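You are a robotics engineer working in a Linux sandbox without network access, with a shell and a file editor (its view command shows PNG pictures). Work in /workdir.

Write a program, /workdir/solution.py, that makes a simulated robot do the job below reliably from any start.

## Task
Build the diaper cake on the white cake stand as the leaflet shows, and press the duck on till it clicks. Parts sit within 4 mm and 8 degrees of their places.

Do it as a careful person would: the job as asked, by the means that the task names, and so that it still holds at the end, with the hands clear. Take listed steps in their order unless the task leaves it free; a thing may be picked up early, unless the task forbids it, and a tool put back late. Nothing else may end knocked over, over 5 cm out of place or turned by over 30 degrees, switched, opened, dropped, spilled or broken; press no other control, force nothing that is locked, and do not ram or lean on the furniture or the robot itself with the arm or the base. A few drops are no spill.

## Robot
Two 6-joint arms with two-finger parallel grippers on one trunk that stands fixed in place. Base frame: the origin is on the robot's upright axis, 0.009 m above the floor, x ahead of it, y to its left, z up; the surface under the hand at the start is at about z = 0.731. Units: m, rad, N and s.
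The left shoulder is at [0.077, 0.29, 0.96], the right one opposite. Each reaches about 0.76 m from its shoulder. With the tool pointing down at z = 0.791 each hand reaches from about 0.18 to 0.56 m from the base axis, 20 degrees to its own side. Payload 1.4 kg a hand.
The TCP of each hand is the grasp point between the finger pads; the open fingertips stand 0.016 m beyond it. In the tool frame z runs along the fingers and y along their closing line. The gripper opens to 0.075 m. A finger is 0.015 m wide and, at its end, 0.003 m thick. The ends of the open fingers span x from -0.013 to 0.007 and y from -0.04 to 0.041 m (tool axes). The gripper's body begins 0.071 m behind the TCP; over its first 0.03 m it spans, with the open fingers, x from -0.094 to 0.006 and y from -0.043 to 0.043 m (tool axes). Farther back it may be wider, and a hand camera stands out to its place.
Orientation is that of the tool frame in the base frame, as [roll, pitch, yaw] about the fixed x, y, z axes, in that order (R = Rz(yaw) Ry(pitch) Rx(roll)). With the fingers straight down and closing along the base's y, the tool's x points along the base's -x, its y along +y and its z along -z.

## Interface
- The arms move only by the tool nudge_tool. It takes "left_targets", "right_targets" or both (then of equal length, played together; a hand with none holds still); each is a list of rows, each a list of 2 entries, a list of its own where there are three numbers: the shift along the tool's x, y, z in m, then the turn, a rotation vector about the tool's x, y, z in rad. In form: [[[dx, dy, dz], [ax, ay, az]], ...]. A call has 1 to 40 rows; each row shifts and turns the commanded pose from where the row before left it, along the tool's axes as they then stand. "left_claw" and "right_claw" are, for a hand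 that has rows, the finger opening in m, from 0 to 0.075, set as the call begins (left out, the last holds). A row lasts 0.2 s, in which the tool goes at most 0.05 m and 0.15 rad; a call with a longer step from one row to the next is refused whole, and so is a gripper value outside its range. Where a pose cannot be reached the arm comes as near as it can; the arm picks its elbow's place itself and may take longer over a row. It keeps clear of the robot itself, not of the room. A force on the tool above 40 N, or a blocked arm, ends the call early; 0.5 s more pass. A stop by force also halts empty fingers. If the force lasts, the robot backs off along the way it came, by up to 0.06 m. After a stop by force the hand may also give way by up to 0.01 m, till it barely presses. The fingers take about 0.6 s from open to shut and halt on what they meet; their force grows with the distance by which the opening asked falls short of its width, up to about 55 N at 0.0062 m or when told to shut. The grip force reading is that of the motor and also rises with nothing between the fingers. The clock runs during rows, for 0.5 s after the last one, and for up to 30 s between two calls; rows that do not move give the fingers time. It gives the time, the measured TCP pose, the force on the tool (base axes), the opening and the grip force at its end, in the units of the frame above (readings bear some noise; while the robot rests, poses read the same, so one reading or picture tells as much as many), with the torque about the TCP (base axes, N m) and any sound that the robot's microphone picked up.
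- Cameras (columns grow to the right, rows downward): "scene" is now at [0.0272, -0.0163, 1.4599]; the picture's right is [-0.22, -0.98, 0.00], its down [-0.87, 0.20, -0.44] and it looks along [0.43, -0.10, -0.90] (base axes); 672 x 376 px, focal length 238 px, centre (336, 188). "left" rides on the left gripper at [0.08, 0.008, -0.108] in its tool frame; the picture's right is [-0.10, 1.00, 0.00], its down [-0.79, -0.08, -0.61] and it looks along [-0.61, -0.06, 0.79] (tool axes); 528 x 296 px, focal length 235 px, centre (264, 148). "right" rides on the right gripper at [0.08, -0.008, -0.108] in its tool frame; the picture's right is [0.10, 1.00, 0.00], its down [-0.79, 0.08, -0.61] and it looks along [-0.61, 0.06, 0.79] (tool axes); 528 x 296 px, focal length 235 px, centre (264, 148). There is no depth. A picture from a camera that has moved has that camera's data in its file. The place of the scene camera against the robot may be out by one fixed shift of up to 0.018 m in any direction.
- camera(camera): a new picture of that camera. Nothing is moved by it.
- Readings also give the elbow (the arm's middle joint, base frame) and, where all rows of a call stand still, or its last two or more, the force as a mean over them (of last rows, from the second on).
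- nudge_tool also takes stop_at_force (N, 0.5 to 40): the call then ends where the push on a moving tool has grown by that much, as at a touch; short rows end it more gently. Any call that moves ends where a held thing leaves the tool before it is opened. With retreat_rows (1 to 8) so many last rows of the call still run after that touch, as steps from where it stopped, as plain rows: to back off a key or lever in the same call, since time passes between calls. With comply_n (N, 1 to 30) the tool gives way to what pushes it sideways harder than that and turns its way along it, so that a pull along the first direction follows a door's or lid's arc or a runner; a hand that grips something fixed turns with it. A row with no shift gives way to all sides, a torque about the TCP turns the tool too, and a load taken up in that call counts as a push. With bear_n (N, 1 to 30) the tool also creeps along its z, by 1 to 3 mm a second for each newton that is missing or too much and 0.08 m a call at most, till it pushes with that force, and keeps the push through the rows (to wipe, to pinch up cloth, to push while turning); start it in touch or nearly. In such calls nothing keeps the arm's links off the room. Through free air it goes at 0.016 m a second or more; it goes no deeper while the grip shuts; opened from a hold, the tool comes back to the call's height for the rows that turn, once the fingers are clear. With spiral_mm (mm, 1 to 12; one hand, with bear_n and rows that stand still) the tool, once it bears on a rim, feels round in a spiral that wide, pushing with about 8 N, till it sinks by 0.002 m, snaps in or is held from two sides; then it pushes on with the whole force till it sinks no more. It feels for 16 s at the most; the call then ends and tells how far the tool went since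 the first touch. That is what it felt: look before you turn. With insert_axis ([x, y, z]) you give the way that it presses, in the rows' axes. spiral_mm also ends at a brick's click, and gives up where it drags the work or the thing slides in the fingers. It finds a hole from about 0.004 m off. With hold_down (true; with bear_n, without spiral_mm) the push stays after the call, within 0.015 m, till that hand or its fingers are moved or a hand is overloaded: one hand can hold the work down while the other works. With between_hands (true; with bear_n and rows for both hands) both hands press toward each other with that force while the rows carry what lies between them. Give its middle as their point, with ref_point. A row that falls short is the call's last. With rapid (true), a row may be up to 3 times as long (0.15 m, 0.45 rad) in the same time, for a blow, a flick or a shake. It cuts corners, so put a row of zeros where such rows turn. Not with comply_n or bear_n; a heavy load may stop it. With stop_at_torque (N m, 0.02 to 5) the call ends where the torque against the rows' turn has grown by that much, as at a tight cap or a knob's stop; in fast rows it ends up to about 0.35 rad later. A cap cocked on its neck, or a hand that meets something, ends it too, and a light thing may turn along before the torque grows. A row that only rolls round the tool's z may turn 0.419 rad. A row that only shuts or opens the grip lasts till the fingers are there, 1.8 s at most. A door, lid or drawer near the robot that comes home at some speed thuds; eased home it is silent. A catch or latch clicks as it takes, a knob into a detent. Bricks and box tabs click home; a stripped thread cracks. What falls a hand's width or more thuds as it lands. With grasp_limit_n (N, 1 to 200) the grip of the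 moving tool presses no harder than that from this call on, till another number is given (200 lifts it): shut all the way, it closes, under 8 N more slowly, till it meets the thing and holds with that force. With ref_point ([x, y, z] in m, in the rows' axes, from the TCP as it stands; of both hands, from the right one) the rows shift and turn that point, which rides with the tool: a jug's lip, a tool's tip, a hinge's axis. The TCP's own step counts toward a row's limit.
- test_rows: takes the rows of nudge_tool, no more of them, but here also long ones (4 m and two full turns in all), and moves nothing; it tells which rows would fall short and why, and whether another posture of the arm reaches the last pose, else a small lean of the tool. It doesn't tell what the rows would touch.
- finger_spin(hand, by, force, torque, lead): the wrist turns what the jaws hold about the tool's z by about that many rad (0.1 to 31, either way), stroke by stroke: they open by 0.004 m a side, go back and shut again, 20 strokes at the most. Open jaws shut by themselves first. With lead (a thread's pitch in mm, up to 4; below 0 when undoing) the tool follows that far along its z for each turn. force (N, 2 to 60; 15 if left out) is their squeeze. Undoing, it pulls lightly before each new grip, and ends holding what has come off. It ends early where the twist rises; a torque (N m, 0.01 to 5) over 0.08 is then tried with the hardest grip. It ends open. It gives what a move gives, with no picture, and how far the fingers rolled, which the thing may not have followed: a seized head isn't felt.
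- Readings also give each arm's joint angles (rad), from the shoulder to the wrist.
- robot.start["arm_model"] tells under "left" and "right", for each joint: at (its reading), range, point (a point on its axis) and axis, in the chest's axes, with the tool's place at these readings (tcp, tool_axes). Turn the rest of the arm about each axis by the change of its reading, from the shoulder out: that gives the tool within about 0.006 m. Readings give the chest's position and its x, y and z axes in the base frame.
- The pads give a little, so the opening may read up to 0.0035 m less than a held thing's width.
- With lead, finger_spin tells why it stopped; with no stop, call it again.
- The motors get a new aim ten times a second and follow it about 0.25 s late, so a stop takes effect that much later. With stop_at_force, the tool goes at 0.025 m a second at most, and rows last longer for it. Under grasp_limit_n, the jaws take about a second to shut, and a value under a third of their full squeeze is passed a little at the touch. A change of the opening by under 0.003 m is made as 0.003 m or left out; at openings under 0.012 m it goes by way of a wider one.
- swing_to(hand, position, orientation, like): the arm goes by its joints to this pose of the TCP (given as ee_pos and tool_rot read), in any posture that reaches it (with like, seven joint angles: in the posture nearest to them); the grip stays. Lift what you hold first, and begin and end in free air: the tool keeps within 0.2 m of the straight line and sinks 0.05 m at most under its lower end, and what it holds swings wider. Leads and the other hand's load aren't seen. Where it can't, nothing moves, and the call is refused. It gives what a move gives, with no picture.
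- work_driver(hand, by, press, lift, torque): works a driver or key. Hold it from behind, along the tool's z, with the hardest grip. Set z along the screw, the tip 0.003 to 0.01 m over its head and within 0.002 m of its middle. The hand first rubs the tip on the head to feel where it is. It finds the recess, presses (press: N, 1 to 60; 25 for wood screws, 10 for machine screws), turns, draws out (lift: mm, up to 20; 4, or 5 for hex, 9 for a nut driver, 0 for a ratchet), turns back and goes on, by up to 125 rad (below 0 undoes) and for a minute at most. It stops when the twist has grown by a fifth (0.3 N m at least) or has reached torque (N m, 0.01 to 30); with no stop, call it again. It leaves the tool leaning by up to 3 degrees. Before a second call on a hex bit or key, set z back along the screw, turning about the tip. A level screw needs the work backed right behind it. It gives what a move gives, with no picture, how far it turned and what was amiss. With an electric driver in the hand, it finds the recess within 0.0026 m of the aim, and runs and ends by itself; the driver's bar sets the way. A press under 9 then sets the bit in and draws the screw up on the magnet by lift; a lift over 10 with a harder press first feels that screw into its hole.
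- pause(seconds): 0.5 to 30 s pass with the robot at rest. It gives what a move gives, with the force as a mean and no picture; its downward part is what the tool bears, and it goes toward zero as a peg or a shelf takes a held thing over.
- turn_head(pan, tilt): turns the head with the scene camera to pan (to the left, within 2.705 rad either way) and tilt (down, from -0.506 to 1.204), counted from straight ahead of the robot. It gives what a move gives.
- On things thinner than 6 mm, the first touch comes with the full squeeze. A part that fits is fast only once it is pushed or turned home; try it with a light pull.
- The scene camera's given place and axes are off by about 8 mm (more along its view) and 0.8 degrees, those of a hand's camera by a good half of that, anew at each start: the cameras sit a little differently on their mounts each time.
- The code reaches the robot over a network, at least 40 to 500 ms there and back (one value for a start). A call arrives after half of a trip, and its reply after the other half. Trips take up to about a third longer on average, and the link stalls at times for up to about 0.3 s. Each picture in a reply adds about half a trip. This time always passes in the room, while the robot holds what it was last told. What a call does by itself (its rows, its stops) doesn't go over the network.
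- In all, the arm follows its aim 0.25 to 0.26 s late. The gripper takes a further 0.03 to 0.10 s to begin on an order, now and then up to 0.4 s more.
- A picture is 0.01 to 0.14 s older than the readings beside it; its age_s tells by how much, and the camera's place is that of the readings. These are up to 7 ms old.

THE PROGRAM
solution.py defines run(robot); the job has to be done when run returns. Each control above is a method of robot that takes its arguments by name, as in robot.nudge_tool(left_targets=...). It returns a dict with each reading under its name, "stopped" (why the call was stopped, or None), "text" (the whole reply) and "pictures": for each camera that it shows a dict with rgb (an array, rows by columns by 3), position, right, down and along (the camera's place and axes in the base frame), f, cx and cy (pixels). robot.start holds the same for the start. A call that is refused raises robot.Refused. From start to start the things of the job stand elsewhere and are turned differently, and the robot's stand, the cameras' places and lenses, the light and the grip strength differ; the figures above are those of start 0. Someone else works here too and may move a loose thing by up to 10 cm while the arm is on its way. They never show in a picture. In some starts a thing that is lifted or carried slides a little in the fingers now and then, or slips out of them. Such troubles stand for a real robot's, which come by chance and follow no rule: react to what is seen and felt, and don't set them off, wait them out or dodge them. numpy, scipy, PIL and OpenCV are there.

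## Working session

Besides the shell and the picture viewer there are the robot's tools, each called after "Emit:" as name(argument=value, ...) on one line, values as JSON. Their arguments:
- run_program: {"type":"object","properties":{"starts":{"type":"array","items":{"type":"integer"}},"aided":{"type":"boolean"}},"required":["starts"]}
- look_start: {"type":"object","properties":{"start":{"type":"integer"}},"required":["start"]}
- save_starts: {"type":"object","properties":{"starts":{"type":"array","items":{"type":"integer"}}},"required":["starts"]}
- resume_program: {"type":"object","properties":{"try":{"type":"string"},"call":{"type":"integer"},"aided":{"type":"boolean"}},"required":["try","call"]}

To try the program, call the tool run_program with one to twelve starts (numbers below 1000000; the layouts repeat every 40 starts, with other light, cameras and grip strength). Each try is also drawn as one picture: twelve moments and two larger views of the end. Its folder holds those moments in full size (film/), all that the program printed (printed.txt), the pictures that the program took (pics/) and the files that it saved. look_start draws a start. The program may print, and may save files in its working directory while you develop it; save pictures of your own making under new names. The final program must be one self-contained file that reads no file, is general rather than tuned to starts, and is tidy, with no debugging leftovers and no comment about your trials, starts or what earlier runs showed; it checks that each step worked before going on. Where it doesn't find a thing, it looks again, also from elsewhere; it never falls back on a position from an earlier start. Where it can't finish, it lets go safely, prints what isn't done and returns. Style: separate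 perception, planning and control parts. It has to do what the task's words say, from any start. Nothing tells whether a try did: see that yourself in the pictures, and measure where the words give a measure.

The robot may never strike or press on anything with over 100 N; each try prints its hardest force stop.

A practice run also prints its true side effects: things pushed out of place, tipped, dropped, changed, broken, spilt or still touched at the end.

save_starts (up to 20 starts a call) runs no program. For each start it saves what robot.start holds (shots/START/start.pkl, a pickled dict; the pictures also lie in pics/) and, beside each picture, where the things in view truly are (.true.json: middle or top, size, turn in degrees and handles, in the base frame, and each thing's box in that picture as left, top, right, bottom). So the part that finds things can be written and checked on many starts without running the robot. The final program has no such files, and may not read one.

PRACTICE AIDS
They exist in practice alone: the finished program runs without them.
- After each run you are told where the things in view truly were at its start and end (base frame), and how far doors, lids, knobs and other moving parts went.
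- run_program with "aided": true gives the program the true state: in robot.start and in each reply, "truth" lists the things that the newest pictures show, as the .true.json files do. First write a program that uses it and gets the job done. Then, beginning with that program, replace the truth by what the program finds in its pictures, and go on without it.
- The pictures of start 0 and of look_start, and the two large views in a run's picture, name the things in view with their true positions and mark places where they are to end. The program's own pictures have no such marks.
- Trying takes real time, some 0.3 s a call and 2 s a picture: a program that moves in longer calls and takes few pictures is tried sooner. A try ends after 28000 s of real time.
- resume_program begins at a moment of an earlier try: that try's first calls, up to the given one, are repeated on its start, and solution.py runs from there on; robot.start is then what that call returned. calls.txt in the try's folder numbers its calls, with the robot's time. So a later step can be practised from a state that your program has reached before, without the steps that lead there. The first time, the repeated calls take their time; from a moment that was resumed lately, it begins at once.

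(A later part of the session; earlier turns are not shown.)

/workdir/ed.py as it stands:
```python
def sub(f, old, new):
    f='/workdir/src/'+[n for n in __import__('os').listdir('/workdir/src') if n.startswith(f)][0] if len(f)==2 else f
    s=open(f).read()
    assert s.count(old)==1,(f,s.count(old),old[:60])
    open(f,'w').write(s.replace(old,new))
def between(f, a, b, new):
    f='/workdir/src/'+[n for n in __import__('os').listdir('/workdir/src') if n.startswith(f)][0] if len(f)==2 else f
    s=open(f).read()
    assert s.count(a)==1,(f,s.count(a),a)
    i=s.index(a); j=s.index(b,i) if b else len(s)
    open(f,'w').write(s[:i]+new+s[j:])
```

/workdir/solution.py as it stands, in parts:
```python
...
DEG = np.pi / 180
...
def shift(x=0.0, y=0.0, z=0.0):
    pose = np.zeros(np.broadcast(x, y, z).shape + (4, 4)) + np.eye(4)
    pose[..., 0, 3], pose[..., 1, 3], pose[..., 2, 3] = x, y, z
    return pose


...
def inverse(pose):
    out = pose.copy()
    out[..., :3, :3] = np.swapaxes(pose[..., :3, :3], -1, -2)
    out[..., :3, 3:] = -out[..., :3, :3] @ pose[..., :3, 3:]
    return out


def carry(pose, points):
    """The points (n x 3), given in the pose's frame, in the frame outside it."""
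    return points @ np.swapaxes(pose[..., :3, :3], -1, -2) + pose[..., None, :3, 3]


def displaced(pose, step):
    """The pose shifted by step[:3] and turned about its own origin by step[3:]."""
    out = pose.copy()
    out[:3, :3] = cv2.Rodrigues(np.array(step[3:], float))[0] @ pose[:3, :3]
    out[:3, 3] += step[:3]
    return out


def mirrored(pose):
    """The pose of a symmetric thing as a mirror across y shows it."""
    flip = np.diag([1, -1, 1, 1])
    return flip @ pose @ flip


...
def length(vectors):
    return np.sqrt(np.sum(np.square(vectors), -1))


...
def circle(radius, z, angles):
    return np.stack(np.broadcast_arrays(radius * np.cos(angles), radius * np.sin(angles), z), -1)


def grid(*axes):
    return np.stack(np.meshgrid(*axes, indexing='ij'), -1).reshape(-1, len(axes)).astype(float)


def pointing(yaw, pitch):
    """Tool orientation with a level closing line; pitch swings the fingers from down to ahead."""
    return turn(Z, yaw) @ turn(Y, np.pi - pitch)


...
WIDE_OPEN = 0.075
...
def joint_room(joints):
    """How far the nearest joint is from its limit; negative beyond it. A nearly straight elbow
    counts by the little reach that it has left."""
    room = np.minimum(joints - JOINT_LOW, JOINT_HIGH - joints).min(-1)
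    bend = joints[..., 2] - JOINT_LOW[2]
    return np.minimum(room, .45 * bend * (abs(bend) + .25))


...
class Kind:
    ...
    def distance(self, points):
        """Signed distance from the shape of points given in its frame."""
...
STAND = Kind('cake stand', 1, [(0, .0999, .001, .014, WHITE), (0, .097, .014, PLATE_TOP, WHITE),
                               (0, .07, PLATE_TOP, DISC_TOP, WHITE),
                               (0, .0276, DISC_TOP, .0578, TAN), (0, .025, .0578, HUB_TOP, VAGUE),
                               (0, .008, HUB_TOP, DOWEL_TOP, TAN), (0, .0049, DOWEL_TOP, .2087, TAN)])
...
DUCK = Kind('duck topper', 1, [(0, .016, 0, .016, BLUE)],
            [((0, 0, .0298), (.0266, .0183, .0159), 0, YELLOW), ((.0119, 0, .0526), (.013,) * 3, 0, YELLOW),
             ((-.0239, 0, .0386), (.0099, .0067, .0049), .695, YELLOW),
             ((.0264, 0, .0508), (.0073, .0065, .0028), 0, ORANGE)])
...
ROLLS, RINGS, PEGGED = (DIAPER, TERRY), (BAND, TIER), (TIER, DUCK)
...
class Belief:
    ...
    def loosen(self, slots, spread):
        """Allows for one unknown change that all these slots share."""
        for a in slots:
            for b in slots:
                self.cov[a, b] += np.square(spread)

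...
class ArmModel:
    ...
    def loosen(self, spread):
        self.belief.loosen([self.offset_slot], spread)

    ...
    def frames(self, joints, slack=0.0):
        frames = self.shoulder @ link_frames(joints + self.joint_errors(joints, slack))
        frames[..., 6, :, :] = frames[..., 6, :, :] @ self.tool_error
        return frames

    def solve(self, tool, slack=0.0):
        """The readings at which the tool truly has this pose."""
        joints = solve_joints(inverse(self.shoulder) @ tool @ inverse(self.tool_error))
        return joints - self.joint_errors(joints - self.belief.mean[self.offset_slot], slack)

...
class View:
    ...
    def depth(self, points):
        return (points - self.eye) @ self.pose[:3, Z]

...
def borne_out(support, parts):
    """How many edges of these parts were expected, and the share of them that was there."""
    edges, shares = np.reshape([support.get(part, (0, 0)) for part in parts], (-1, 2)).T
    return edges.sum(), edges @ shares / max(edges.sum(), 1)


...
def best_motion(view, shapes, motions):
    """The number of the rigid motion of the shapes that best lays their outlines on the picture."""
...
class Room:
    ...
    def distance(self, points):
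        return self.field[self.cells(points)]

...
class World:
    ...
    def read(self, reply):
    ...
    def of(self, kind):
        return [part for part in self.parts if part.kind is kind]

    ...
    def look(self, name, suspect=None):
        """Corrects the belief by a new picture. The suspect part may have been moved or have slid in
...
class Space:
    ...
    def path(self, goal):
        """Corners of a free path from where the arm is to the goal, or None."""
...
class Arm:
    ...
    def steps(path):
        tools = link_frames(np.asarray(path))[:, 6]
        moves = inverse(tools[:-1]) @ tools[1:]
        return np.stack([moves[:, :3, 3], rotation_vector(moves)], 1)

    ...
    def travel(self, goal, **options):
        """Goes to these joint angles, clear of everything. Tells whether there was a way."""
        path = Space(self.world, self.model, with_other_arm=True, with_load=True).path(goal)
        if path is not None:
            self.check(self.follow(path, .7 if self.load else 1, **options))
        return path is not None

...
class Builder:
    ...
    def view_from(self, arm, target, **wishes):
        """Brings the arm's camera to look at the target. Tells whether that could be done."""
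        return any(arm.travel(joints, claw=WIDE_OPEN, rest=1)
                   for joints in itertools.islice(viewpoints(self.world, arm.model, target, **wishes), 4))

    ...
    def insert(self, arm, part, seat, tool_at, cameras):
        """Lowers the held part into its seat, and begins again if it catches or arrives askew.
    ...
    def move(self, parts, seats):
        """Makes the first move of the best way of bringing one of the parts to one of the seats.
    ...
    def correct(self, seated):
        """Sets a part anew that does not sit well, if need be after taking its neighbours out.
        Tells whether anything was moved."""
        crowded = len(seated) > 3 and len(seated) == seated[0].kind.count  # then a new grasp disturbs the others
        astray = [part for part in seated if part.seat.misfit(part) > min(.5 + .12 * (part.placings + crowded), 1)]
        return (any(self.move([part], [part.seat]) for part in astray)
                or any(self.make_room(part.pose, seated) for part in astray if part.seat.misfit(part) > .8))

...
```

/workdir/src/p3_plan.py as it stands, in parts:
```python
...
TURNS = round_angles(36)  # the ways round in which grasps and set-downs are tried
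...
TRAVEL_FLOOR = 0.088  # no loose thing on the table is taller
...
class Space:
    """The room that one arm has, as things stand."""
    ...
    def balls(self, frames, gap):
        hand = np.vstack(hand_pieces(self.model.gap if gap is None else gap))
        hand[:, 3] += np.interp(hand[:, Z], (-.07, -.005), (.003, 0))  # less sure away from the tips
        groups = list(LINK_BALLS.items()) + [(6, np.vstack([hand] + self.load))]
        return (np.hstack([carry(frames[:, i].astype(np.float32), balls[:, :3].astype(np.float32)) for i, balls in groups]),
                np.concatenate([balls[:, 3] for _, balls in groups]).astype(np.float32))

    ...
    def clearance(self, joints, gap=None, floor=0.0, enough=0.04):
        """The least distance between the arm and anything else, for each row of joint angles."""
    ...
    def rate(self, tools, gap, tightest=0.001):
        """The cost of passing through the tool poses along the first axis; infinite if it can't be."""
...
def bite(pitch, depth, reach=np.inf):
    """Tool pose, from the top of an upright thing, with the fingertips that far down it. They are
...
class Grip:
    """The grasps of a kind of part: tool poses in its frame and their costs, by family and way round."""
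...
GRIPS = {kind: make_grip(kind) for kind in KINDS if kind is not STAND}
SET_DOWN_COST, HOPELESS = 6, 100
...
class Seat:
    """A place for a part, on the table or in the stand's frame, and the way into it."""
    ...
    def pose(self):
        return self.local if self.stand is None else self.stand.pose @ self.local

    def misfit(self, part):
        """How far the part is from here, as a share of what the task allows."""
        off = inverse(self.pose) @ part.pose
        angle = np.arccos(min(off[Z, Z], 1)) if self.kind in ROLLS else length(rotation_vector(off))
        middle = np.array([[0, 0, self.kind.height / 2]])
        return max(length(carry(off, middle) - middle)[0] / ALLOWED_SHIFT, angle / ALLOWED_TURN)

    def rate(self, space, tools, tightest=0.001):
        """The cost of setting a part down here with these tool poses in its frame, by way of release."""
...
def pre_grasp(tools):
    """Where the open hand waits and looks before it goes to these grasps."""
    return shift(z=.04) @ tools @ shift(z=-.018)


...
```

```bash
cd /workdir && cat src/p2_world.py; cat build.py; cat score.py
```

```text
def templates(kind):
    """For each way in which the kind rests on the table, the usual one first: its pose there,
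    the yaws to try (counted from the line of sight), groups of points with the colour that they
    show, and groups of points just outside it."""
    whole, near = round_angles(16), np.pi + np.linspace(-1, 1, 7)
    if kind is STAND:
        inside = [(circle(.09, PLATE_TOP, whole[2:-1]), WHITE), (circle(.05, DISC_TOP, near), WHITE),
                  (grid([0], [-.014, 0, .014], [.025, .045]), WOOD)]
        return [(np.eye(4), [0], inside, np.split(circle(.114, PLATE_TOP / 2, whole), 2))]
    if kind in RINGS:
        radius = kind.tubes[-1][1]
        inside = [(np.vstack([circle(radius, z, near) for z in (.016, .03)]), BLUE),
                  (circle(radius - .003, .035, near + np.pi), WHITE)]
        outside = np.vstack([circle(kind.radius + .01, 0, near), circle(radius + .012, kind.height, near + np.pi)])
        return [(np.eye(4), [0], inside, [outside, circle(kind.radius + .01, .01, whole[[4, 5, 11, 12]])])]
    if kind is DUCK:
        inside = [(grid([-.015, 0, .015], [0], [.031]), YELLOW), (grid([.008, .016], [0], [.054]), YELLOW)]
        profile = np.array([[x, 0, z] for x, z in ((.025, .002), (-.025, .002), (0, -.016), (.042, .03),
                                                   (-.044, .025), (-.016, .064), (.014, .078))])
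        socket = (grid([-.006, 0, .006], [0], [.004]), BLUE)
        return ([(rest, round_angles(24), inside + [socket], [profile, profile])
                 for rest in (DUCK_LYING, mirrored(DUCK_LYING))]
                + [(np.eye(4), round_angles(24), inside, np.split(circle(.045, .03, whole), 2))])
    colour = kind.tubes[0][4]
    upright = (np.eye(4), [0], [(np.vstack([circle(.018, z, near[1::2]) for z in (.01, .022)]), colour),
                                (np.vstack([grid([0], [-.013, .013], [.066, .08]), [[.013, 0, .083]]]), colour)],
               [np.vstack([grid([0], [y], [0, .03, .06, .08]), [[.02, y * .7, .085], [.03, 0, .085]]])
                for y in (-.028, .028)] + [circle(.03, 0, near[::3])])
    lying = (ROLL_LYING, np.arange(90, 270, 15) * DEG,
             [(grid([0], [-.012, .012], [z, z + .022]), colour) for z in (.008, .055)],
             [grid([0], [y], [.01, .042, .075]) for y in (-.036, .036)]
             + [grid([0], [-.014, .014], [z]) for z in (-.024, .109)])
    return [upright, lying]


def detect(view, kind, template, spots, known):
    """The best (score, pose) of the template on the table near these spots, with the pixels of the
    known shapes left out."""
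    rest, yaws, inside, outside = template
    usable = view.clear & ~covered(view, known)

    def likeness(poses, points, colour, unseen):
        row, column = view.index(view.project(carry(poses, points)))
        return np.where(usable[row, column], view.colours[row, column, colour], unseen).mean(1)

    def scores(places):
        poses = shift(*places[:, :2].T) @ turn(Z, heading(places[:, :2] - view.eye[:2]) + places[:, 2]) @ rest
        within = [likeness(poses, points, colour, .25) for points, colour in inside]
        around = [.25 + .75 * likeness(poses, points, WOOD, .7) - .25 * likeness(poses, points, inside[0][1], 0)
                  for points in outside]
        return np.prod(within, 0) * np.sqrt(np.prod(np.maximum(around, 0), 0)), poses

    def explained(pose):
        """How much of its colours a pose accounts for, less what it wrongly covers."""
        in_sight, area, matching, _ = presence(view, (kind, pose), known)
        return area * in_sight * (matching - .5)

    if len(yaws) > 1:
        row, column = view.index(view.project(np.c_[spots, np.full(len(spots), ROLL_RADIUS)]))
        spots = spots[usable[row, column] & (view.colours[row, column, inside[0][1]] > .5)]
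    if not len(spots):
        return 0.0, np.eye(4)
    places = np.c_[np.repeat(spots, len(yaws), 0), np.tile(yaws, len(spots))]
    places = places[np.argsort(-scores(places)[0])[:30]]
    fine = grid(np.linspace(-.004, .004, 5), np.linspace(-.004, .004, 5), [0])
    total, poses = scores((places[:, None] + fine).reshape(-1, 3))
    tops = total.reshape(len(places), -1).argmax(1) + len(fine) * np.arange(len(places))
    rivals = []
    for top in tops[total[tops] >= (.55 if len(yaws) > 1 else 1) * total.max()]:
        alike = (abs(total - total[top]) <= .07 * total[top]) & (length((poses - poses[top]).reshape(-1, 16)) < .01)
        rivals.append(shift(*poses[alike, :3, 3].mean(0) - poses[top, :3, 3]) @ poses[top])
    return total.max(), max(rivals, key=explained)


def covered(view, shapes):
    """Which pixels the shapes cover, each taken as its convex pieces."""
    mask = np.zeros(view.screen.shape, np.uint8)
    for kind, pose in shapes:
        clouds = [np.vstack([circle(outer, z, round_angles(24)) for z in (bottom, top)])
                  for _, outer, bottom, top, _ in kind.tubes]
        ball = grid(*[[-1, -.35, .35, 1]] * 3)
        clouds += [carry(frame, ball / length(ball)[:, None] * half) for frame, half, _ in kind.eggs]
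        for cloud in clouds:
            if view.depth(carry(pose, cloud)).min() > .02:
                cv2.fillConvexPoly(mask, cv2.convexHull(np.rint(view.project(carry(pose, cloud))).astype(np.int32)), 1)
    return cv2.dilate(mask, np.ones((3, 3), np.uint8)) > 0


class Room:
    """The table and all that is not a part, as the scene camera sees them."""
    CELL = 0.01
    LOW, HIGH = np.array([-.2, -1, 0]), np.array([1.1, 1, .7])
    CLUTTER_HEIGHT = 0.28

    def __init__(self, view):
        self.view = view
        self.wood = cv2.morphologyEx((view.colours[..., WOOD] > .6).astype(np.uint8), cv2.MORPH_OPEN, np.ones((3, 3)))
        _, labels, stats, _ = cv2.connectedComponentsWithStats(self.wood)
        large = (labels > 0) & (stats[labels, cv2.CC_STAT_AREA] > 1500)
        hull = cv2.fillConvexPoly(np.zeros_like(self.wood), cv2.convexHull(np.argwhere(large)[:, ::-1].astype(np.int32)), 1)
        self.axes = [np.arange(low, high, self.CELL) for low, high in zip(self.LOW, self.HIGH)]
        self.floor = grid(*self.axes[:2], [0]).reshape(len(self.axes[X]), -1, 3)
        self.table = hull[view.index(view.project(self.floor))] > 0
        self.table &= (abs(view.project(self.floor) - view.centre) < view.centre).all(-1)
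        self.spots = self.floor[self.table][:, :2]
        self.inland = ndimage.distance_transform_edt(self.table, self.CELL)  # how far the table's edge is
        self.bare, self.field, self.free = self.table, None, None

    def map_clutter(self, shapes):
        """Takes whatever on the table is neither wood nor a part to be as tall as the view allows."""
        view = self.view
        strange = (self.wood == 0) & view.clear & ~ndimage.binary_dilation(covered(view, shapes), iterations=2)
        strange = ndimage.binary_closing(ndimage.binary_opening(strange, np.ones((5, 5))), np.ones((9, 9)))
        cells = grid(*self.axes).reshape(self.floor.shape[:2] + (-1, 3))
        solid = np.logical_and.accumulate(strange[view.index(view.project(cells))], 2)
        solid &= (self.table & (body_distance(self.floor) > .02))[..., None] & (cells[..., Z] < self.CLUTTER_HEIGHT)
        self.field = ndimage.distance_transform_edt(~solid, self.CELL).astype(np.float32) - self.CELL / 2
        seen = view.shows(view.project(self.floor))
        self.bare = self.table & ~solid[..., 0]
        self.free = ndimage.distance_transform_edt(self.bare & seen, self.CELL)[self.table]

    def cells(self, points):
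        cell = np.rint((points - self.LOW) / self.CELL).clip(0, [len(axis) - 1 for axis in self.axes]).astype(int)
        return cell[..., X], cell[..., Y], cell[..., Z]

    def distance(self, points):
        return self.field[self.cells(points)]

    def shows_table(self, eye, rays):
        """Which rays end on the bare table, rather than on the pale wall, floor or leaflet."""
        return self.bare[self.cells(eye - rays * eye[Z] / np.minimum(rays[:, Z:], -1e-3))[:2]]


class Explanation(NamedTuple):
    """Something that may have happened unnoticed, and what it takes to believe it."""
    witnesses: list  # the parts whose outlines tell of it
    allow: Callable  # loosens the belief accordingly
    needless: float = 0.85  # the share of those outlines with which it is not even tried
    reach: int = 36  # how many pixels away the outlines are then looked for
    least_gain: int = 8  # how many more of their points have to be found
    least_share: float = 0.45


WORK_AREA = 0.45  # how far from the stand parts are likely to be


class World:
    """What is known about the arms and the parts, and the looking that keeps it up to date."""

    def __init__(self, robot):
        self.robot, self.belief = robot, Belief()
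        self.arms = {side: ArmModel(self.belief, side) for side in SIDES}
        self.head_slot = self.belief.new_slot(all_ways(.012, .012))
        self.belief.loosen([self.head_slot] + [arm.shoulder_slot for arm in self.arms.values()], [0, 0, .007, 0, 0, 0])
        self.inventory = [Part(self.belief, kind) for kind in KINDS for _ in range(kind.count)]
        self.stand, self.room = self.inventory[0], None
        self.clicked = False  # whether the duck has been heard to click
        self.balances = {name: np.zeros(2) for name in ('scene', *SIDES)}
        self.read(robot.start)
        for side, arm in self.arms.items():
            tool = arm.nominal_shoulder @ link_frames(arm.joints)[6]
            arm.mount = inverse(tool) @ View(robot.start['pictures'][side], side, self.balances[side]).pose

    def read(self, reply):
        for side, arm in self.arms.items():
            tool = make_pose(reply[side + '_ee_pos'], Rotation.from_euler('xyz', reply[side + '_tool_rot']))
            joints = solve_joints(inverse(arm.nominal_shoulder) @ shift(z=-TABLE_HEIGHT) @ tool)
            arm.loosen(.0012 * np.sqrt(abs(joints - arm.joints)))
            arm.joints, arm.gap = joints, reply[side + '_finger_gap']
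        if any(sound in (reply.get('heard') or '') for sound in ('click', 'snap')):
            self.clicked |= any(length(duck.middle - self.stand.middle - [0, 0, .128]) < .02 for duck in self.of(DUCK))

    @property
    def parts(self):
        return [part for part in self.inventory if part.anchor is not None]

    @property
    def missing(self):
        return [part for part in self.inventory if part.anchor is None]

    @property
    def cake(self):
        return [part for part in self.parts if part.seat or part is self.stand]

    def of(self, kind):
        return [part for part in self.parts if part.kind is kind]

    def shapes(self, without=()):
        return [(part.kind, part.pose) for part in self.parts if part not in without]

    def camera(self, view):
        """The true pose of the view's camera, and how the belief moves it."""
        if view.name in self.arms:
            arm = self.arms[view.name]
            return arm.tool @ arm.mount, arm.effect()
        pose = displaced(view.told_pose, self.belief.mean[self.head_slot])
        return pose, self.belief.effect(self.head_slot, pose[:3, 3])

    def picture(self, name):
        view = View(self.robot.camera(camera=name)['pictures'][name], name, self.balances[name], self.room)
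        view.pose = self.camera(view)[0]
        pieces = [piece + [0, 0, 0, .0003 if arm.side == name else .002 if arm.calibrated else .012]
                  for arm in self.arms.values() for piece in arm.pieces()[:3 if arm.side == name else None]]
        if view.eye[X] < SHELF_BALLS[:, X].max():
            pieces.append(SHELF_BALLS + [0, 0, self.arms['left'].shoulder[Z, 3], 0])
        view.hide(pieces)
        return view

    def fit(self, view, limit=18):
        return fit_outlines(self.belief, view, lambda: self.camera(view), self.parts, limit)

    def gone(self, view):
        """The parts in whose place the view shows bare table. A laden stand is never given up."""
        shapes, gone = self.shapes(), []
        for part, shape in zip(self.parts, shapes):
            (in_sight, _, _, bare), (edges, share) = presence(view, shape, shapes), borne_out(view.support, [part])
            if in_sight > .25 and bare > .78 - .4 * in_sight and (edges < 20 or share < .6):
                gone.append(part)
        return [part for part in gone if not part.holder and (part is not self.stand or len(self.cake) == 1)]

    def adopt(self, part, pose):
        part.put(pose)
        if self.of(STAND) and part.lost_at and length((pose - part.lost_at.pose)[:3, 3]) < .8 * part.kind.radius:
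            part.seat = part.lost_at
        part.loosen(part.doubt * (.5 if part.seat else 2.5))
        if self.of(STAND) and part.kind in RINGS and length(pose[:3, 3] - self.stand.pose[:3, 3]) < STAND.radius + part.kind.radius:
            part.loosen([0, 0, .004, .07, .07, 0])  # it may lean on the stand

    def fallen_poses(self, view, part):
        """Where a part that went missing at or on the way to its seat may be, other than on the table."""
        seat = part.lost_at
        if not seat or not self.of(STAND) or any(other.seat is seat for other in self.parts):
            return []
        slides = shift(*grid(*[np.arange(-.05, .051, .004)] * 2).T)
        return [slides[best_motion(view, [(BAND, seat.pose)], slides)] @ seat.pose if part.kind is BAND else seat.pose]

    def in_work_area(self, spots):
        return length(spots - self.stand.middle[:2]) < WORK_AREA if self.of(STAND) else length(spots) < np.inf

    def open_spots(self):
        """The spots of the table that the stand does not cover."""
        spots = self.room.spots
        return spots[length(spots - self.stand.middle[:2]) > STAND.radius + .01] if self.of(STAND) else spots

    def candidates(self, view, part):
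        """The (likelihood, pose) pairs at which the view may show a missing part."""
        found, spots = [(.3, pose) for pose in self.fallen_poses(view, part)], self.open_spots()
        near = spots[self.in_work_area(spots)]
        for template, weight in zip(templates(part.kind), (1, .8, .8)):
            known = self.shapes()
            for area in (near, near, spots):
                score, pose = detect(view, part.kind, template, area, known)
                known.append((part.kind, pose))
                found += [(score * weight * (1 if self.in_work_area(pose[:2, 3]) else .4), pose)] * int(score > .15)
        return found

    def merit(self, view, part, pose):
        """How well a close view and the overview bear out the part near this pose, or 0 if it is not
        to be trusted. Much else is white, so a diaper roll also has to stand out from the table.
        Seen lengthwise a lying roll looks much like a standing one, which is the likelier."""
        before = self.belief.state
        self.adopt(part, pose)
        edges, share = self.fit(view, 10)[part]
        shape, trusted, overview = (part.kind, part.pose), edges > 25 and share > .65, self.room.view
        overview.pose = self.camera(overview)[0]
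        in_sight, _, matching, _ = presence(overview, shape, self.shapes())
        matching = .9 if in_sight < .5 or part.seat else matching
        if not part.seat:
            trusted &= presence(view, shape, self.shapes())[2] > .72 and matching > .5
        if part.kind is DIAPER and not part.seat:
            trusted &= share > .75 and enclosure(view, shape) > (13 if self.in_work_area(pose[:2, 3]) else 27)
        self.belief.state = before
        view.pose = self.camera(view)[0]
        part.lose()
        return trusted * (share + matching + .1 * (part.kind in ROLLS) * pose[Z, Z])

    def search(self, view):
        """Forgets the parts that are gone from their places, and looks for all that are missing.
        Returns the (kind, spot) pairs that deserve a closer look, the likeliest first."""
        close, hunches, spots = view.name != 'scene', [], []
        for part in self.gone(view):
            part.lose()
        self.room.bare = self.room.table  # a missing part has been mapped as clutter
        for part in self.missing:
            if not close and part.kind is not DUCK:
                score, pose = detect(view, part.kind, templates(part.kind)[0], self.open_spots(), self.shapes())
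                if score > (.68 if part.kind is DIAPER else .55):
                    self.adopt(part, pose)
        for part in self.missing:
            if all(part.kind is not kind for _, kind, _ in hunches):
                found = self.candidates(view, part)
                merits = [close and self.merit(view, part, pose) for _, pose in found]
                if any(merits):
                    self.adopt(part, found[np.argmax(merits)][1])
                else:
                    hunches += [(score, part.kind, pose) for score, pose in found]
        if self.parts:
            self.fit(view, 10 if close else 3)
        self.room.map_clutter(self.shapes())
        for _, kind, pose in sorted(hunches, key=lambda hunch: -hunch[0]):
            spot = pose[:2] @ [0, 0, kind.height / 2, 1]
            if all(length(spot - other) > .06 or kind is not sought for sought, other in spots):
                spots.append((kind, spot))
        return spots

    def survey(self):
        """Takes stock of the table with the scene camera. The arms should be out of its way."""
        view = self.look('scene', self.stand) if self.stand in self.parts else self.picture('scene')
        self.room = view.room = Room(view)
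        return self.search(view)

    def loosen_cake(self, whole, each=0.0):
        """Allows for the stand having slid and turned with all that is on it, and for that having shifted."""
        self.belief.loosen([part.slot for part in self.cake], on_table(whole))
        spin = np.zeros(len(self.belief.mean))
        for part in self.cake:
            spin[part.slot] = 5 * whole * np.r_[np.cross([0, 0, 1], part.middle - self.stand.middle), 0, 0, 1]
            part.loosen(on_table(each * bool(part.seat)))
        self.belief.cov += np.outer(spin, spin)

    def follow_cake(self, view):
        """Shifts the whole cake to where the view shows it."""
        steps = grid(*[np.arange(-.12, .121, .005)] * 2, [0])
        best = best_motion(view, [(part.kind, part.pose) for part in self.cake], shift(*steps.T))
        for part in self.cake:
            self.belief.mean[part.slot[:3]] += steps[best]
        self.loosen_cake(.006)

    def explanations(self, view, suspect):
        """What may have happened if some parts fit the view badly, the likeliest first."""
        if view.name in self.arms:
            yield Explanation(self.parts, lambda: self.arms[view.name].loosen(.008), reach=30, least_gain=28)
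        if suspect is self.stand:
            if borne_out(view.support, self.cake)[0] > 40:
                yield Explanation(self.cake, lambda: self.loosen_cake(.008), least_gain=15, least_share=.6)
                yield Explanation(self.cake, lambda: self.follow_cake(view), .5, 18, least_gain=40, least_share=.75)
        elif suspect and suspect.holder and suspect.holder.side != view.name:
            yield Explanation([suspect], lambda: suspect.holder.loosen(.01), reach=30)
        elif suspect:
            least, far = (.7, all_ways(.004, .1)) if suspect.seat else (.45, 0)
            yield Explanation([suspect], lambda: suspect.loosen(suspect.doubt), least_share=least)
            yield Explanation([suspect], lambda: suspect.loosen(2.5 * suspect.doubt + far), .6, 70, least_share=least)
        for part in self.parts:
            if part not in (suspect, self.stand) and not part.holder and view.support[part][0] > 30:
                yield Explanation([part], lambda: part.loosen(part.doubt), .45, least_share=.7)

    def look(self, name, suspect=None):
        """Corrects the belief by a new picture. The suspect part may have been moved or have slid in
        the fingers; that is believed if the picture then fits clearly better."""
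        view = self.picture(name)
        if name in self.arms and not self.arms[name].calibrated:
            turning, cov = self.arms[name].effect()[3:], self.belief.cov
            gain = cov @ turning.T @ np.linalg.inv(turning @ cov @ turning.T + np.eye(3) * .01 ** 2)
            self.belief.mean += gain @ rough_turn(view, self.shapes())
            self.arms[name].calibrated = True
        prior = self.belief.state
        view.support = self.fit(view)
        for witnesses, allow, needless, reach, least_gain, least_share in self.explanations(view, suspect):
            share = borne_out(view.support, witnesses)[1]
            if share < needless:
                best, self.belief.state = self.belief.state, prior
                view.pose = self.camera(view)[0]
                allow()
                loosened, support = self.belief.state, self.fit(view, reach)
                edges, new_share = borne_out(support, witnesses)
                if new_share > max(share + max(.1 if witnesses[1:] else .15, least_gain / max(edges, 1)), least_share):
                    view.support, prior = support, loosened
                else:
                    self.belief.state = best
        view.pose = self.camera(view)[0]
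        return view
"""build.py [debug file ...]: concatenates src/p*.py (+ debug parts) into solution.py; always writes core.py"""
import sys,glob
code=''.join(open(f).read() for f in sorted(glob.glob('/workdir/src/p*.py')))
open('/workdir/core.py','w').write(code)
if len(sys.argv)>1:
    open('/workdir/solution.py','w').write(code+''.join('\n\n'+open(f).read() for f in sys.argv[1:] if f!='final'))
"""score.py RUN [starts]: true final errors from an aided run's log"""
import pickle,sys,glob,numpy as np
D=np.pi/180
def wrap(a): return (a+180)%360-180
def final(log):
    S=None;rolls={'diaper roll':[],'terry roll':[]};one={}
    for n,kw,o in log:
        T=o.get('truth') or [];s=[t for t in T if t['name']=='cake stand']
        if not s: continue
        S=s[0]
        for t in T:
            d=(np.array(t['centre'])-S['centre'])*1e3+[0,0,105];c=complex(*d[:2])*np.exp(-1j*S['yaw']*D)
            if t['name'] in rolls and abs(c)<65 and abs(d[2]-(63.5 if 'diaper' in t['name'] else 152.5))<6:
                rolls[t['name']]=[r for r in rolls[t['name']] if abs(r[0]-c)>20]+[(c,t['tilt'])]
            elif t['name'] in ('ribbon band','cake tier','duck topper'):
                y=t['yaw']-S['yaw'];one[t['name']]=(c-{'r':-3j,'c':-1j,'d':.7}[t['name'][0]]*np.exp(1j*y*D),d[2]-{'r':39,'c':128,'d':232}[t['name'][0]],y,t['tilt'])
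    return rolls,one
def errs(rolls,ph):
    return [np.array([abs(c-r*np.exp(1j*(ph+a+np.arange(n)*360/n)*D)).min() for c,_ in rolls[k]]) for k,r,a,n in (('diaper roll',49.7,90,7),('terry roll',31,45,4))]
def report(rolls,one):
    if 'ribbon band' not in one: return 'no band'
    b=one['ribbon band'][2];P=b+np.arange(-10,10,.25)
    ph=P[np.argmin([np.sum(np.concatenate(errs(rolls,p)+[[0]])**2) for p in P])];e=errs(rolls,ph)
    return (f"diapers {e[0].round(1)} terry {e[1].round(1)} (by band's turn max {np.concatenate(errs(rolls,b)+[[0]]).max():.1f}) tilt {max([0]+[t for k in rolls for _,t in rolls[k]])} "
      +' '.join(f"{k.split()[k[0]!='d']} {abs(v[0]):.1f}/{v[1]:.0f}/{wrap(v[2]-ph):.0f}°" for k,v in one.items()))
if __name__=='__main__':
    for d in sorted(glob.glob(f'runs/{int(sys.argv[1]):03d}_*'),key=lambda d:int(d.split('start')[1])):
        log,looks=pickle.load(open(d+'/log.pkl','rb'));r=final(log)
        print(d.split('start')[1],report(*r),'snap' if any('snap' in (o.get('heard') or '') for _,_,o in log) else 'NO SNAP')
```

```bash
cd /workdir && python - <<'E'
import sys; sys.path.insert(0,'/workdir')
from ed import *
sub('p5', "min(.5 + .12 * (part.placings + crowded), 1)]", "min(.5 + .12 * part.placings + .06 * crowded, 1)]")
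E
python build.py final && awk '{ if (length($0)>125) n++; if (length($0)>m) m=length($0)} END {print n, m}' solution.py; awk 'length($0)>125 {print FILENAME":"FNR": "length($0)}' src/p*.py; grep -n -i -E "truth|pickle|open\(|debug|start [0-9]|trial|TODO" solution.py; python -m pyflakes solution.py 2>&1 | head; cp -r src src_v5; head -40 solution.py
```

```text
7 132
src/p2_world.py:228: 132
src/p3_plan.py:177: 129
src/p3_plan.py:294: 130
src/p5_job.py:167: 126
src/p5_job.py:224: 127
src/p5_job.py:284: 126
src/p5_job.py:325: 128
python3.13: No module named pyflakes
"""Builds the diaper cake: band, seven diaper rolls, tier, four terry rolls, duck.

The file has five parts: models, perception, planning, control and the job itself.
Poses are 4 x 4 matrices in a world frame: the base frame, moved up so that the table top is z = 0.
"""
import copy
import functools
import itertools
from typing import Callable, NamedTuple

import cv2
import numpy as np
from scipy import ndimage
from scipy.optimize import least_squares
from scipy.sparse import csgraph
from scipy.spatial.transform import Rotation

# ======================================================================================
# Models: geometry, the arms and the parts
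# ======================================================================================

X, Y, Z = range(3)
DEG = np.pi / 180
SIDES = {'left': 1, 'right': -1}


class Failed(Exception):
    """A step did not work."""


class Slipped(Failed):
    """A part has left the fingers."""


def shift(x=0.0, y=0.0, z=0.0):
    pose = np.zeros(np.broadcast(x, y, z).shape + (4, 4)) + np.eye(4)
    pose[..., 0, 3], pose[..., 1, 3], pose[..., 2, 3] = x, y, z
    return pose
```

```bash
cd /workdir && awk 'length($0)>120 {print FILENAME":"FNR": "$0}' src/p*.py
```

```text
src/p1_see.py:355:         clean &= (abs(met.min(1) - depth[keep]) < .005) & ((colours[:, 0] != colours[:, 1]) | (np.ptp(met, axis=1) > .015))
src/p1_see.py:538:     turns = grid(np.arange(-.15, .151, .015), np.arange(-.15, .151, .015), np.arange(-.1, .11, .05)) @ view.pose[:3, :3].T
src/p1_see.py:539:     return turns[best_motion(view, shapes, (view.pose @ inverse(displaced(view.pose, [0, 0, 0, *each])) for each in turns))]
src/p2_world.py:102:         hull = cv2.fillConvexPoly(np.zeros_like(self.wood), cv2.convexHull(np.argwhere(large)[:, ::-1].astype(np.int32)), 1)
src/p2_world.py:228:         if self.of(STAND) and part.kind in RINGS and length(pose[:3, 3] - self.stand.pose[:3, 3]) < STAND.radius + part.kind.radius:
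src/p3_plan.py:47:         return (np.hstack([carry(frames[:, i].astype(np.float32), balls[:, :3].astype(np.float32)) for i, balls in groups]),
src/p3_plan.py:64:         least = np.minimum((np.minimum(centres[..., Z] - floor, self.room.distance(centres) - .004) - radii).min(1), enough)
src/p3_plan.py:99:             gain = clear + 2 * self.clearance(ends, floor=TRAVEL_FLOOR) + .3 * steps[:, Z] - 20 * len(self.load) * brink ** 2
src/p3_plan.py:177:     tools = (shift(*eyes.T) @ pointing(compass + np.pi + aside / np.maximum(np.cos(slope), .3), np.pi / 2 - slope + over - level)
src/p3_plan.py:180:     cost = (((slope - height) / .4) ** 2 + (np.log(far / distance) / .35) ** 2 + abs(aside) * np.where(over < .2, 8, 2.5)
src/p3_plan.py:230:             families += [(shift(z=kind.height) @ bite(pitch, .019, .0055), .7 + .6 * pitch ** 2) for pitch in pitches[2:-1]]
src/p3_plan.py:238:     under_tail = {-150: .001, -135: .002, -120: .001, -105: 0, -90: 0, -75: 0, -60: .001, 70: -.011, 80: -.0095, 90: -.008,
src/p3_plan.py:244:                  for pitch in np.array([0, 20, 35, 42, 48]) * DEG for way in np.array([-5, 10, 25, 175, 190, 205]) * DEG]
src/p3_plan.py:245:     return Grip(families + [(mirrored(tool), cost) for tool, cost in families], TURNS == 0, .066, WIDE_OPEN, 20, (.03, .072))
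src/p3_plan.py:294:         way_in = [shift(*offset) @ self.pose @ tools for offset in (self.approach, (self.approach + hover) / 2, hover, hover / 2)]
src/p3_plan.py:342:             costs.append(seats[i].rate(space, GRIPS[kind].tools).min(0) + GRIPS[kind].costs + SET_DOWN_COST * beyond ** 3)
src/p3_plan.py:386:     costs = np.array([Space(world, model, without=world.of(DUCK)).rate(np.array([shift(z=.035) @ tools, tools]), 0, .002)
src/p5_job.py:81:         if self.view_from(arm, part.middle + circle(.4 * part.kind.radius, 0, side), side=side, height=height, distance=.21):
src/p5_job.py:136:         if not arm.travel(arm.model.solve(pre_grasp(part.pose @ grasp)), claw=opening if part.seat else WIDE_OPEN, rest=1):
src/p5_job.py:167:         return spins, np.min([seat.rate(Space(self.world, arm.model, brush=brush), spins @ inverse(part.local), -.002) + extra
src/p5_job.py:224:         edges, shares = np.transpose([borne_out(self.world.look(camera, part).support, self.world.cake) for camera in cameras])
src/p5_job.py:284:         costs = np.array([Seat(part.kind, shift(*spot)).rate(space, rests @ inverse(part.local), -.002)[0] for spot in spots])
src/p5_job.py:325:         return bool(spots) and self.move([ring], [Seat(ring.kind, shift(*spot) @ each) for spot in spots[:3] for each in turns])
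src/p5_job.py:453:             placed = sum(bool(part.seat) and part.oriented and part.seat.misfit(part) <= 1 for part in self.world.of(kind))
```

```bash
cd /workdir && cp solution.py /tmp/before.py && sed -n 175,183p src/p3_plan.py && sed -n 236,246p src/p3_plan.py && sed -n 386,388p src/p3_plan.py && sed -n 46,49p src/p3_plan.py
```

```text
    eyes = target + circle(far * np.cos(slope), far * np.sin(slope), compass)
    level = np.arctan2(-model.mount[X, Z], model.mount[Z, Z])
    tools = (shift(*eyes.T) @ pointing(compass + np.pi + aside / np.maximum(np.cos(slope), .3), np.pi / 2 - slope + over - level)
             @ shift(*-model.mount[:3, 3]))
    joints = model.solve(tools)
    cost = (((slope - height) / .4) ** 2 + (np.log(far / distance) / .35) ** 2 + abs(aside) * np.where(over < .2, 8, 2.5)
            + np.exp(-joint_room(joints) / .15) + .12 * length(joints - model.joints))
    if side is not None:
        cost += (wrap(compass - side) / .5) ** 2
        return Grip(families, abs(wrap(TURNS - BOW)) * kind.radius > .045, .005, .03, 25, (.001, .014))
    # The duck is held by chest and rump, with the finger's edge just under its tail.
    under_tail = {-150: .001, -135: .002, -120: .001, -105: 0, -90: 0, -75: 0, -60: .001, 70: -.011, 80: -.0095, 90: -.008,
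                  100: -.0065, 110: -.0055, 120: -.005, 130: -.0045, 140: -.0045, 150: -.004, 160: -.004}
    families = [(shift(z=.03) @ turn(Z, -90 * DEG) @ pointing(0, pitch * DEG) @ shift(-contact, 0, -.0065),
                 (abs(contact + .003) / .0065) ** 4) for pitch, contact in under_tail.items()]
    # Held by head and socket, it can only be turned round on the table.
    families += [(inverse(DUCK_LYING) @ shift(.008, -.001, .016) @ turn(Z, way) @ pinch(pitch), 2)
                 for pitch in np.array([0, 20, 35, 42, 48]) * DEG for way in np.array([-5, 10, 25, 175, 190, 205]) * DEG]
    return Grip(families + [(mirrored(tool), cost) for tool, cost in families], TURNS == 0, .066, WIDE_OPEN, 20, (.03, .072))

    costs = np.array([Space(world, model, without=world.of(DUCK)).rate(np.array([shift(z=.035) @ tools, tools]), 0, .002)
                      for model in world.arms.values()]) + 10 * PRESSES[:, X, Z] ** 2 + 30 * PRESSES[:, Z, Z] ** 2
    arm, best = np.unravel_index(costs.argmin(), costs.shape)
        groups = list(LINK_BALLS.items()) + [(6, np.vstack([hand] + self.load))]
        return (np.hstack([carry(frames[:, i].astype(np.float32), balls[:, :3].astype(np.float32)) for i, balls in groups]),
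                np.concatenate([balls[:, 3] for _, balls in groups]).astype(np.float32))
```

```bash
cd /workdir && python - <<'E'
import sys; sys.path.insert(0,'/workdir')
from ed import *
sub('p1', """        clean &= (abs(met.min(1) - depth[keep]) < .005) & ((colours[:, 0] != colours[:, 1]) | (np.ptp(met, axis=1) > .015))
""", """        clean &= abs(met.min(1) - depth[keep]) < .005
        clean &= (colours[:, 0] != colours[:, 1]) | (np.ptp(met, axis=1) > .015)
""")
sub('p1', """    turns = grid(np.arange(-.15, .151, .015), np.arange(-.15, .151, .015), np.arange(-.1, .11, .05)) @ view.pose[:3, :3].T
    return turns[best_motion(view, shapes, (view.pose @ inverse(displaced(view.pose, [0, 0, 0, *each])) for each in turns))]
""", """    turns = grid(*[np.arange(-.15, .151, .015)] * 2, np.arange(-.1, .11, .05)) @ view.pose[:3, :3].T
    motions = (view.pose @ inverse(displaced(view.pose, [0, 0, 0, *each])) for each in turns)
    return turns[best_motion(view, shapes, motions)]
""")
sub('p2', """        hull = cv2.fillConvexPoly(np.zeros_like(self.wood), cv2.convexHull(np.argwhere(large)[:, ::-1].astype(np.int32)), 1)
""", """        corners = cv2.convexHull(np.argwhere(large)[:, ::-1].astype(np.int32))
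        hull = cv2.fillConvexPoly(np.zeros_like(self.wood), corners, 1)
""")
sub('p2', """        if self.of(STAND) and part.kind in RINGS and length(pose[:3, 3] - self.stand.pose[:3, 3]) < STAND.radius + part.kind.radius:
            part.loosen([0, 0, .004, .07, .07, 0])  # it may lean on the stand
""", """        touches = self.of(STAND) and length((pose - self.stand.pose)[:3, 3]) < STAND.radius + part.kind.radius
        if touches and part.kind in RINGS:  # it may lean on the stand
            part.loosen([0, 0, .004, .07, .07, 0])
""")
sub('p3', """        return (np.hstack([carry(frames[:, i].astype(np.float32), balls[:, :3].astype(np.float32)) for i, balls in groups]),
                np.concatenate([balls[:, 3] for _, balls in groups]).astype(np.float32))
""", """        centres = [carry(frames[:, i].astype(np.float32), balls[:, :3].astype(np.float32)) for i, balls in groups]
        return np.hstack(centres), np.concatenate([balls[:, 3] for _, balls in groups]).astype(np.float32)
""")
sub('p3', """        least = np.minimum((np.minimum(centres[..., Z] - floor, self.room.distance(centres) - .004) - radii).min(1), enough)
""", """        from_room = np.minimum(centres[..., Z] - floor, self.room.distance(centres) - .004) - radii
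        least = np.minimum(from_room.min(1), enough)
""")
sub('p3', """            gain = clear + 2 * self.clearance(ends, floor=TRAVEL_FLOOR) + .3 * steps[:, Z] - 20 * len(self.load) * brink ** 2
""", """            gain = (clear + 2 * self.clearance(ends, floor=TRAVEL_FLOOR) + .3 * steps[:, Z]
                    - 20 * len(self.load) * brink ** 2)
""")
sub('p3', """    tools = (shift(*eyes.T) @ pointing(compass + np.pi + aside / np.maximum(np.cos(slope), .3), np.pi / 2 - slope + over - level)
             @ shift(*-model.mount[:3, 3]))
""", """    aims = pointing(compass + np.pi + aside / np.maximum(np.cos(slope), .3), np.pi / 2 - slope + over - level)
    tools = shift(*eyes.T) @ aims @ shift(*-model.mount[:3, 3])
""")
sub('p3', """    cost = (((slope - height) / .4) ** 2 + (np.log(far / distance) / .35) ** 2 + abs(aside) * np.where(over < .2, 8, 2.5)
            + np.exp(-joint_room(joints) / .15) + .12 * length(joints - model.joints))
""", """    cost = (((slope - height) / .4) ** 2 + (np.log(far / distance) / .35) ** 2
            + abs(aside) * np.where(over < .2, 8, 2.5)
            + np.exp(-joint_room(joints) / .15) + .12 * length(joints - model.joints))
""")
sub('p3', """            families += [(shift(z=kind.height) @ bite(pitch, .019, .0055), .7 + .6 * pitch ** 2) for pitch in pitches[2:-1]]
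""", """            families += [(shift(z=kind.height) @ bite(pitch, .019, .0055), .7 + .6 * pitch ** 2)
                         for pitch in pitches[2:-1]]
""")
sub('p3', """-60: .001, 70: -.011, 80: -.0095, 90: -.008,
                  100: -.0065,""", """-60: .001, 70: -.011, 80: -.0095,
                  90: -.008, 100: -.0065,""")
sub('p3', """                 for pitch in np.array([0, 20, 35, 42, 48]) * DEG for way in np.array([-5, 10, 25, 175, 190, 205]) * DEG]
    return Grip(families + [(mirrored(tool), cost) for tool, cost in families], TURNS == 0, .066, WIDE_OPEN, 20, (.03, .072))
""", """                 for pitch in np.array([0, 20, 35, 42, 48]) * DEG
                 for way in np.array([-5, 10, 25, 175, 190, 205]) * DEG]
    families += [(mirrored(tool), cost) for tool, cost in families]
    return Grip(families, TURNS == 0, .066, WIDE_OPEN, 20, (.03, .072))
""")
sub('p3', """        way_in = [shift(*offset) @ self.pose @ tools for offset in (self.approach, (self.approach + hover) / 2, hover, hover / 2)]
""", """        way_in = [shift(*offset) @ self.pose @ tools
                  for offset in (self.approach, (self.approach + hover) / 2, hover, hover / 2)]
""")
sub('p3', """            costs.append(seats[i].rate(space, GRIPS[kind].tools).min(0) + GRIPS[kind].costs + SET_DOWN_COST * beyond ** 3)
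""", """            setting = seats[i].rate(space, GRIPS[kind].tools).min(0)
            costs.append(setting + GRIPS[kind].costs + SET_DOWN_COST * beyond ** 3)
""")
sub('p3', """    costs = np.array([Space(world, model, without=world.of(DUCK)).rate(np.array([shift(z=.035) @ tools, tools]), 0, .002)
""", """    ways = np.array([shift(z=.035) @ tools, tools])
    costs = np.array([Space(world, model, without=world.of(DUCK)).rate(ways, 0, .002)
""")
sub('p5', """        if self.view_from(arm, part.middle + circle(.4 * part.kind.radius, 0, side), side=side, height=height, distance=.21):
""", """        target = part.middle + circle(.4 * part.kind.radius, 0, side)
        if self.view_from(arm, target, side=side, height=height, distance=.21):
""")
sub('p5', """        if not arm.travel(arm.model.solve(pre_grasp(part.pose @ grasp)), claw=opening if part.seat else WIDE_OPEN, rest=1):
""", """        ready = arm.model.solve(pre_grasp(part.pose @ grasp))
        if not arm.travel(ready, claw=opening if part.seat else WIDE_OPEN, rest=1):
""")
sub('p5', """        return spins, np.min([seat.rate(Space(self.world, arm.model, brush=brush), spins @ inverse(part.local), -.002) + extra
""", """        grasps = spins @ inverse(part.local)
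        return spins, np.min([seat.rate(Space(self.world, arm.model, brush=brush), grasps, -.002) + extra
""")
sub('p5', """        edges, shares = np.transpose([borne_out(self.world.look(camera, part).support, self.world.cake) for camera in cameras])
""", """        edges, shares = np.transpose([borne_out(self.world.look(camera, part).support, self.world.cake)
                                      for camera in cameras])
""")
sub('p5', """        costs = np.array([Seat(part.kind, shift(*spot)).rate(space, rests @ inverse(part.local), -.002)[0] for spot in spots])
""", """        grasps = rests @ inverse(part.local)
        costs = np.array([Seat(part.kind, shift(*spot)).rate(space, grasps, -.002)[0] for spot in spots])
""")
sub('p5', """        return bool(spots) and self.move([ring], [Seat(ring.kind, shift(*spot) @ each) for spot in spots[:3] for each in turns])
""", """        seats = [Seat(ring.kind, shift(*spot) @ each) for spot in spots[:3] for each in turns]
        return bool(seats) and self.move([ring], seats)
""")
sub('p5', """            placed = sum(bool(part.seat) and part.oriented and part.seat.misfit(part) <= 1 for part in self.world.of(kind))
""", """            placed = sum(part.oriented and part.seat.misfit(part) <= 1 for part in self.world.of(kind) if part.seat)
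""")
E
python build.py final && awk 'length($0)>120' solution.py | wc -l; grep -n "ways\b" src/p3_plan.py | head; grep -n "centres" src/p3_plan.py | head; python - <<'E'
import ast,builtins
src=open('/workdir/solution.py').read()
t=ast.parse(src)
# unused top-level names and methods
names=[n.name for n in ast.walk(t) if isinstance(n,(ast.FunctionDef,ast.ClassDef))]
for n in t.body:
    if isinstance(n,ast.Assign):
        for x in ast.walk(n.targets[0]):
            if isinstance(x,ast.Name): names.append(x.id)
import re
for n in set(names):
    if len(re.findall(r'\b'+n+r'\b',src))<2: print('unused',n)
E
cat t_plan.py | head -20; cat mock.py | head -40
```

```text
0
7:TURNS = round_angles(36)  # the ways round in which grasps and set-downs are tried
219:    def __init__(self, families, ways, width, opening, force, held):
221:        self.costs = np.array([cost for _, cost in families])[:, None] + np.where(ways, 0, np.inf)
394:    ways = np.array([shift(z=.035) @ tools, tools])
395:    costs = np.array([Space(world, model, without=world.of(DUCK)).rate(ways, 0, .002)
425:    """The ways to bring a part to a seat, if need be by setting it down and taking it anew."""
22:        centres = np.vstack([rim, floor])
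23:        return np.c_[centres, np.full(len(centres), .01)]
47:        centres = [carry(frames[:, i].astype(np.float32), balls[:, :3].astype(np.float32)) for i, balls in groups]
48:        return np.hstack(centres), np.concatenate([balls[:, 3] for _, balls in groups]).astype(np.float32)
53:        centres, radii = self.balls(frames, gap)
55:        upper_arm = carry(inverse(frames[:, 1]), centres[:, hand])
57:        return (np.minimum(body_distance(centres[:, hand]), length(upper_arm) - .04) - radii[hand]).min(1)
63:        centres, radii = self.balls(self.model.frames(joints), gap)
64:        from_room = np.minimum(centres[..., Z] - floor, self.room.distance(centres) - .004) - radii
66:        low, high = (centres - radii[:, None]).min(1), (centres + radii[:, None]).max(1)
unused run
from mock import *
f=lambda c:'.' if c>99 else '0123456789abcdefghijklmnopqrstuvwxyz'[min(35,int(c))]
for n in map(int,sys.argv[1:]):
    w=mock(n);st=w.of(STAND)[0];t0=time.time();o=f'{n:2d}'
    for k in (DUCK,BAND,TIER):
        if not w.of(k): o+=' '*25;continue
        P=w.parts;w.parts=[p for p in P if k is not DUCK or p.kind in (DUCK,STAND)];T=Transfers(w,w.of(k)[0]);w.parts=P
        o+=' | '+f(T.take.min())+' '+''.join(f(T.plan(cake_seats(st,ph)[k][0])[0]) for ph in TURNS[::2])
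    print(o,round(time.time()-t0),flush=True)
from tools import *
from tab2 import things
class Still:
    Refused=KeyError
    def __init__(s,n): s.start=pickle.load(open(f'shots/{n}/start.pkl','rb'))
    def camera(s,camera): return s.start
def mock(n):
    w=World(Still(n));v=w.picture('scene');w.room=v.room=Room(v)
    for t in things(n):
        if t['name'] in KN:
            k=KN[t['name']];p=[q for q in w.missing if q.kind is k][0];p.put(shift(*t['centre'][:2])@turn(Z,t['yaw']*DEG)@(DUCK_LYING if k is DUCK else np.eye(4)),on_table(.003))
    w.fit(v,8);w.room.map_clutter(w.shapes())
    for h,a in w.arms.items(): a.joints=park_joints(h)
    return w
def restored(run,n,i):
    from ov import load
    get,L,log=load(run,n);v,sh,T=get(i);w=mock(n)
    for p in w.parts: p.lose()
    for k,P in sh: [q for q in w.missing if q.kind is k][0].put(P)
    if v.name=='scene': w.room=Room(v);w.room.map_clutter(w.shapes())
    return w,v
def state(run,n,i):
    class U(pickle.Unpickler):
        def persistent_load(s,k): return None if k=='robot' else KN.get(k) or globals()[k]
    return U(open(f'/workdir/runs/{run:03d}_start{n}/state{i}.pkl','rb')).load()
```

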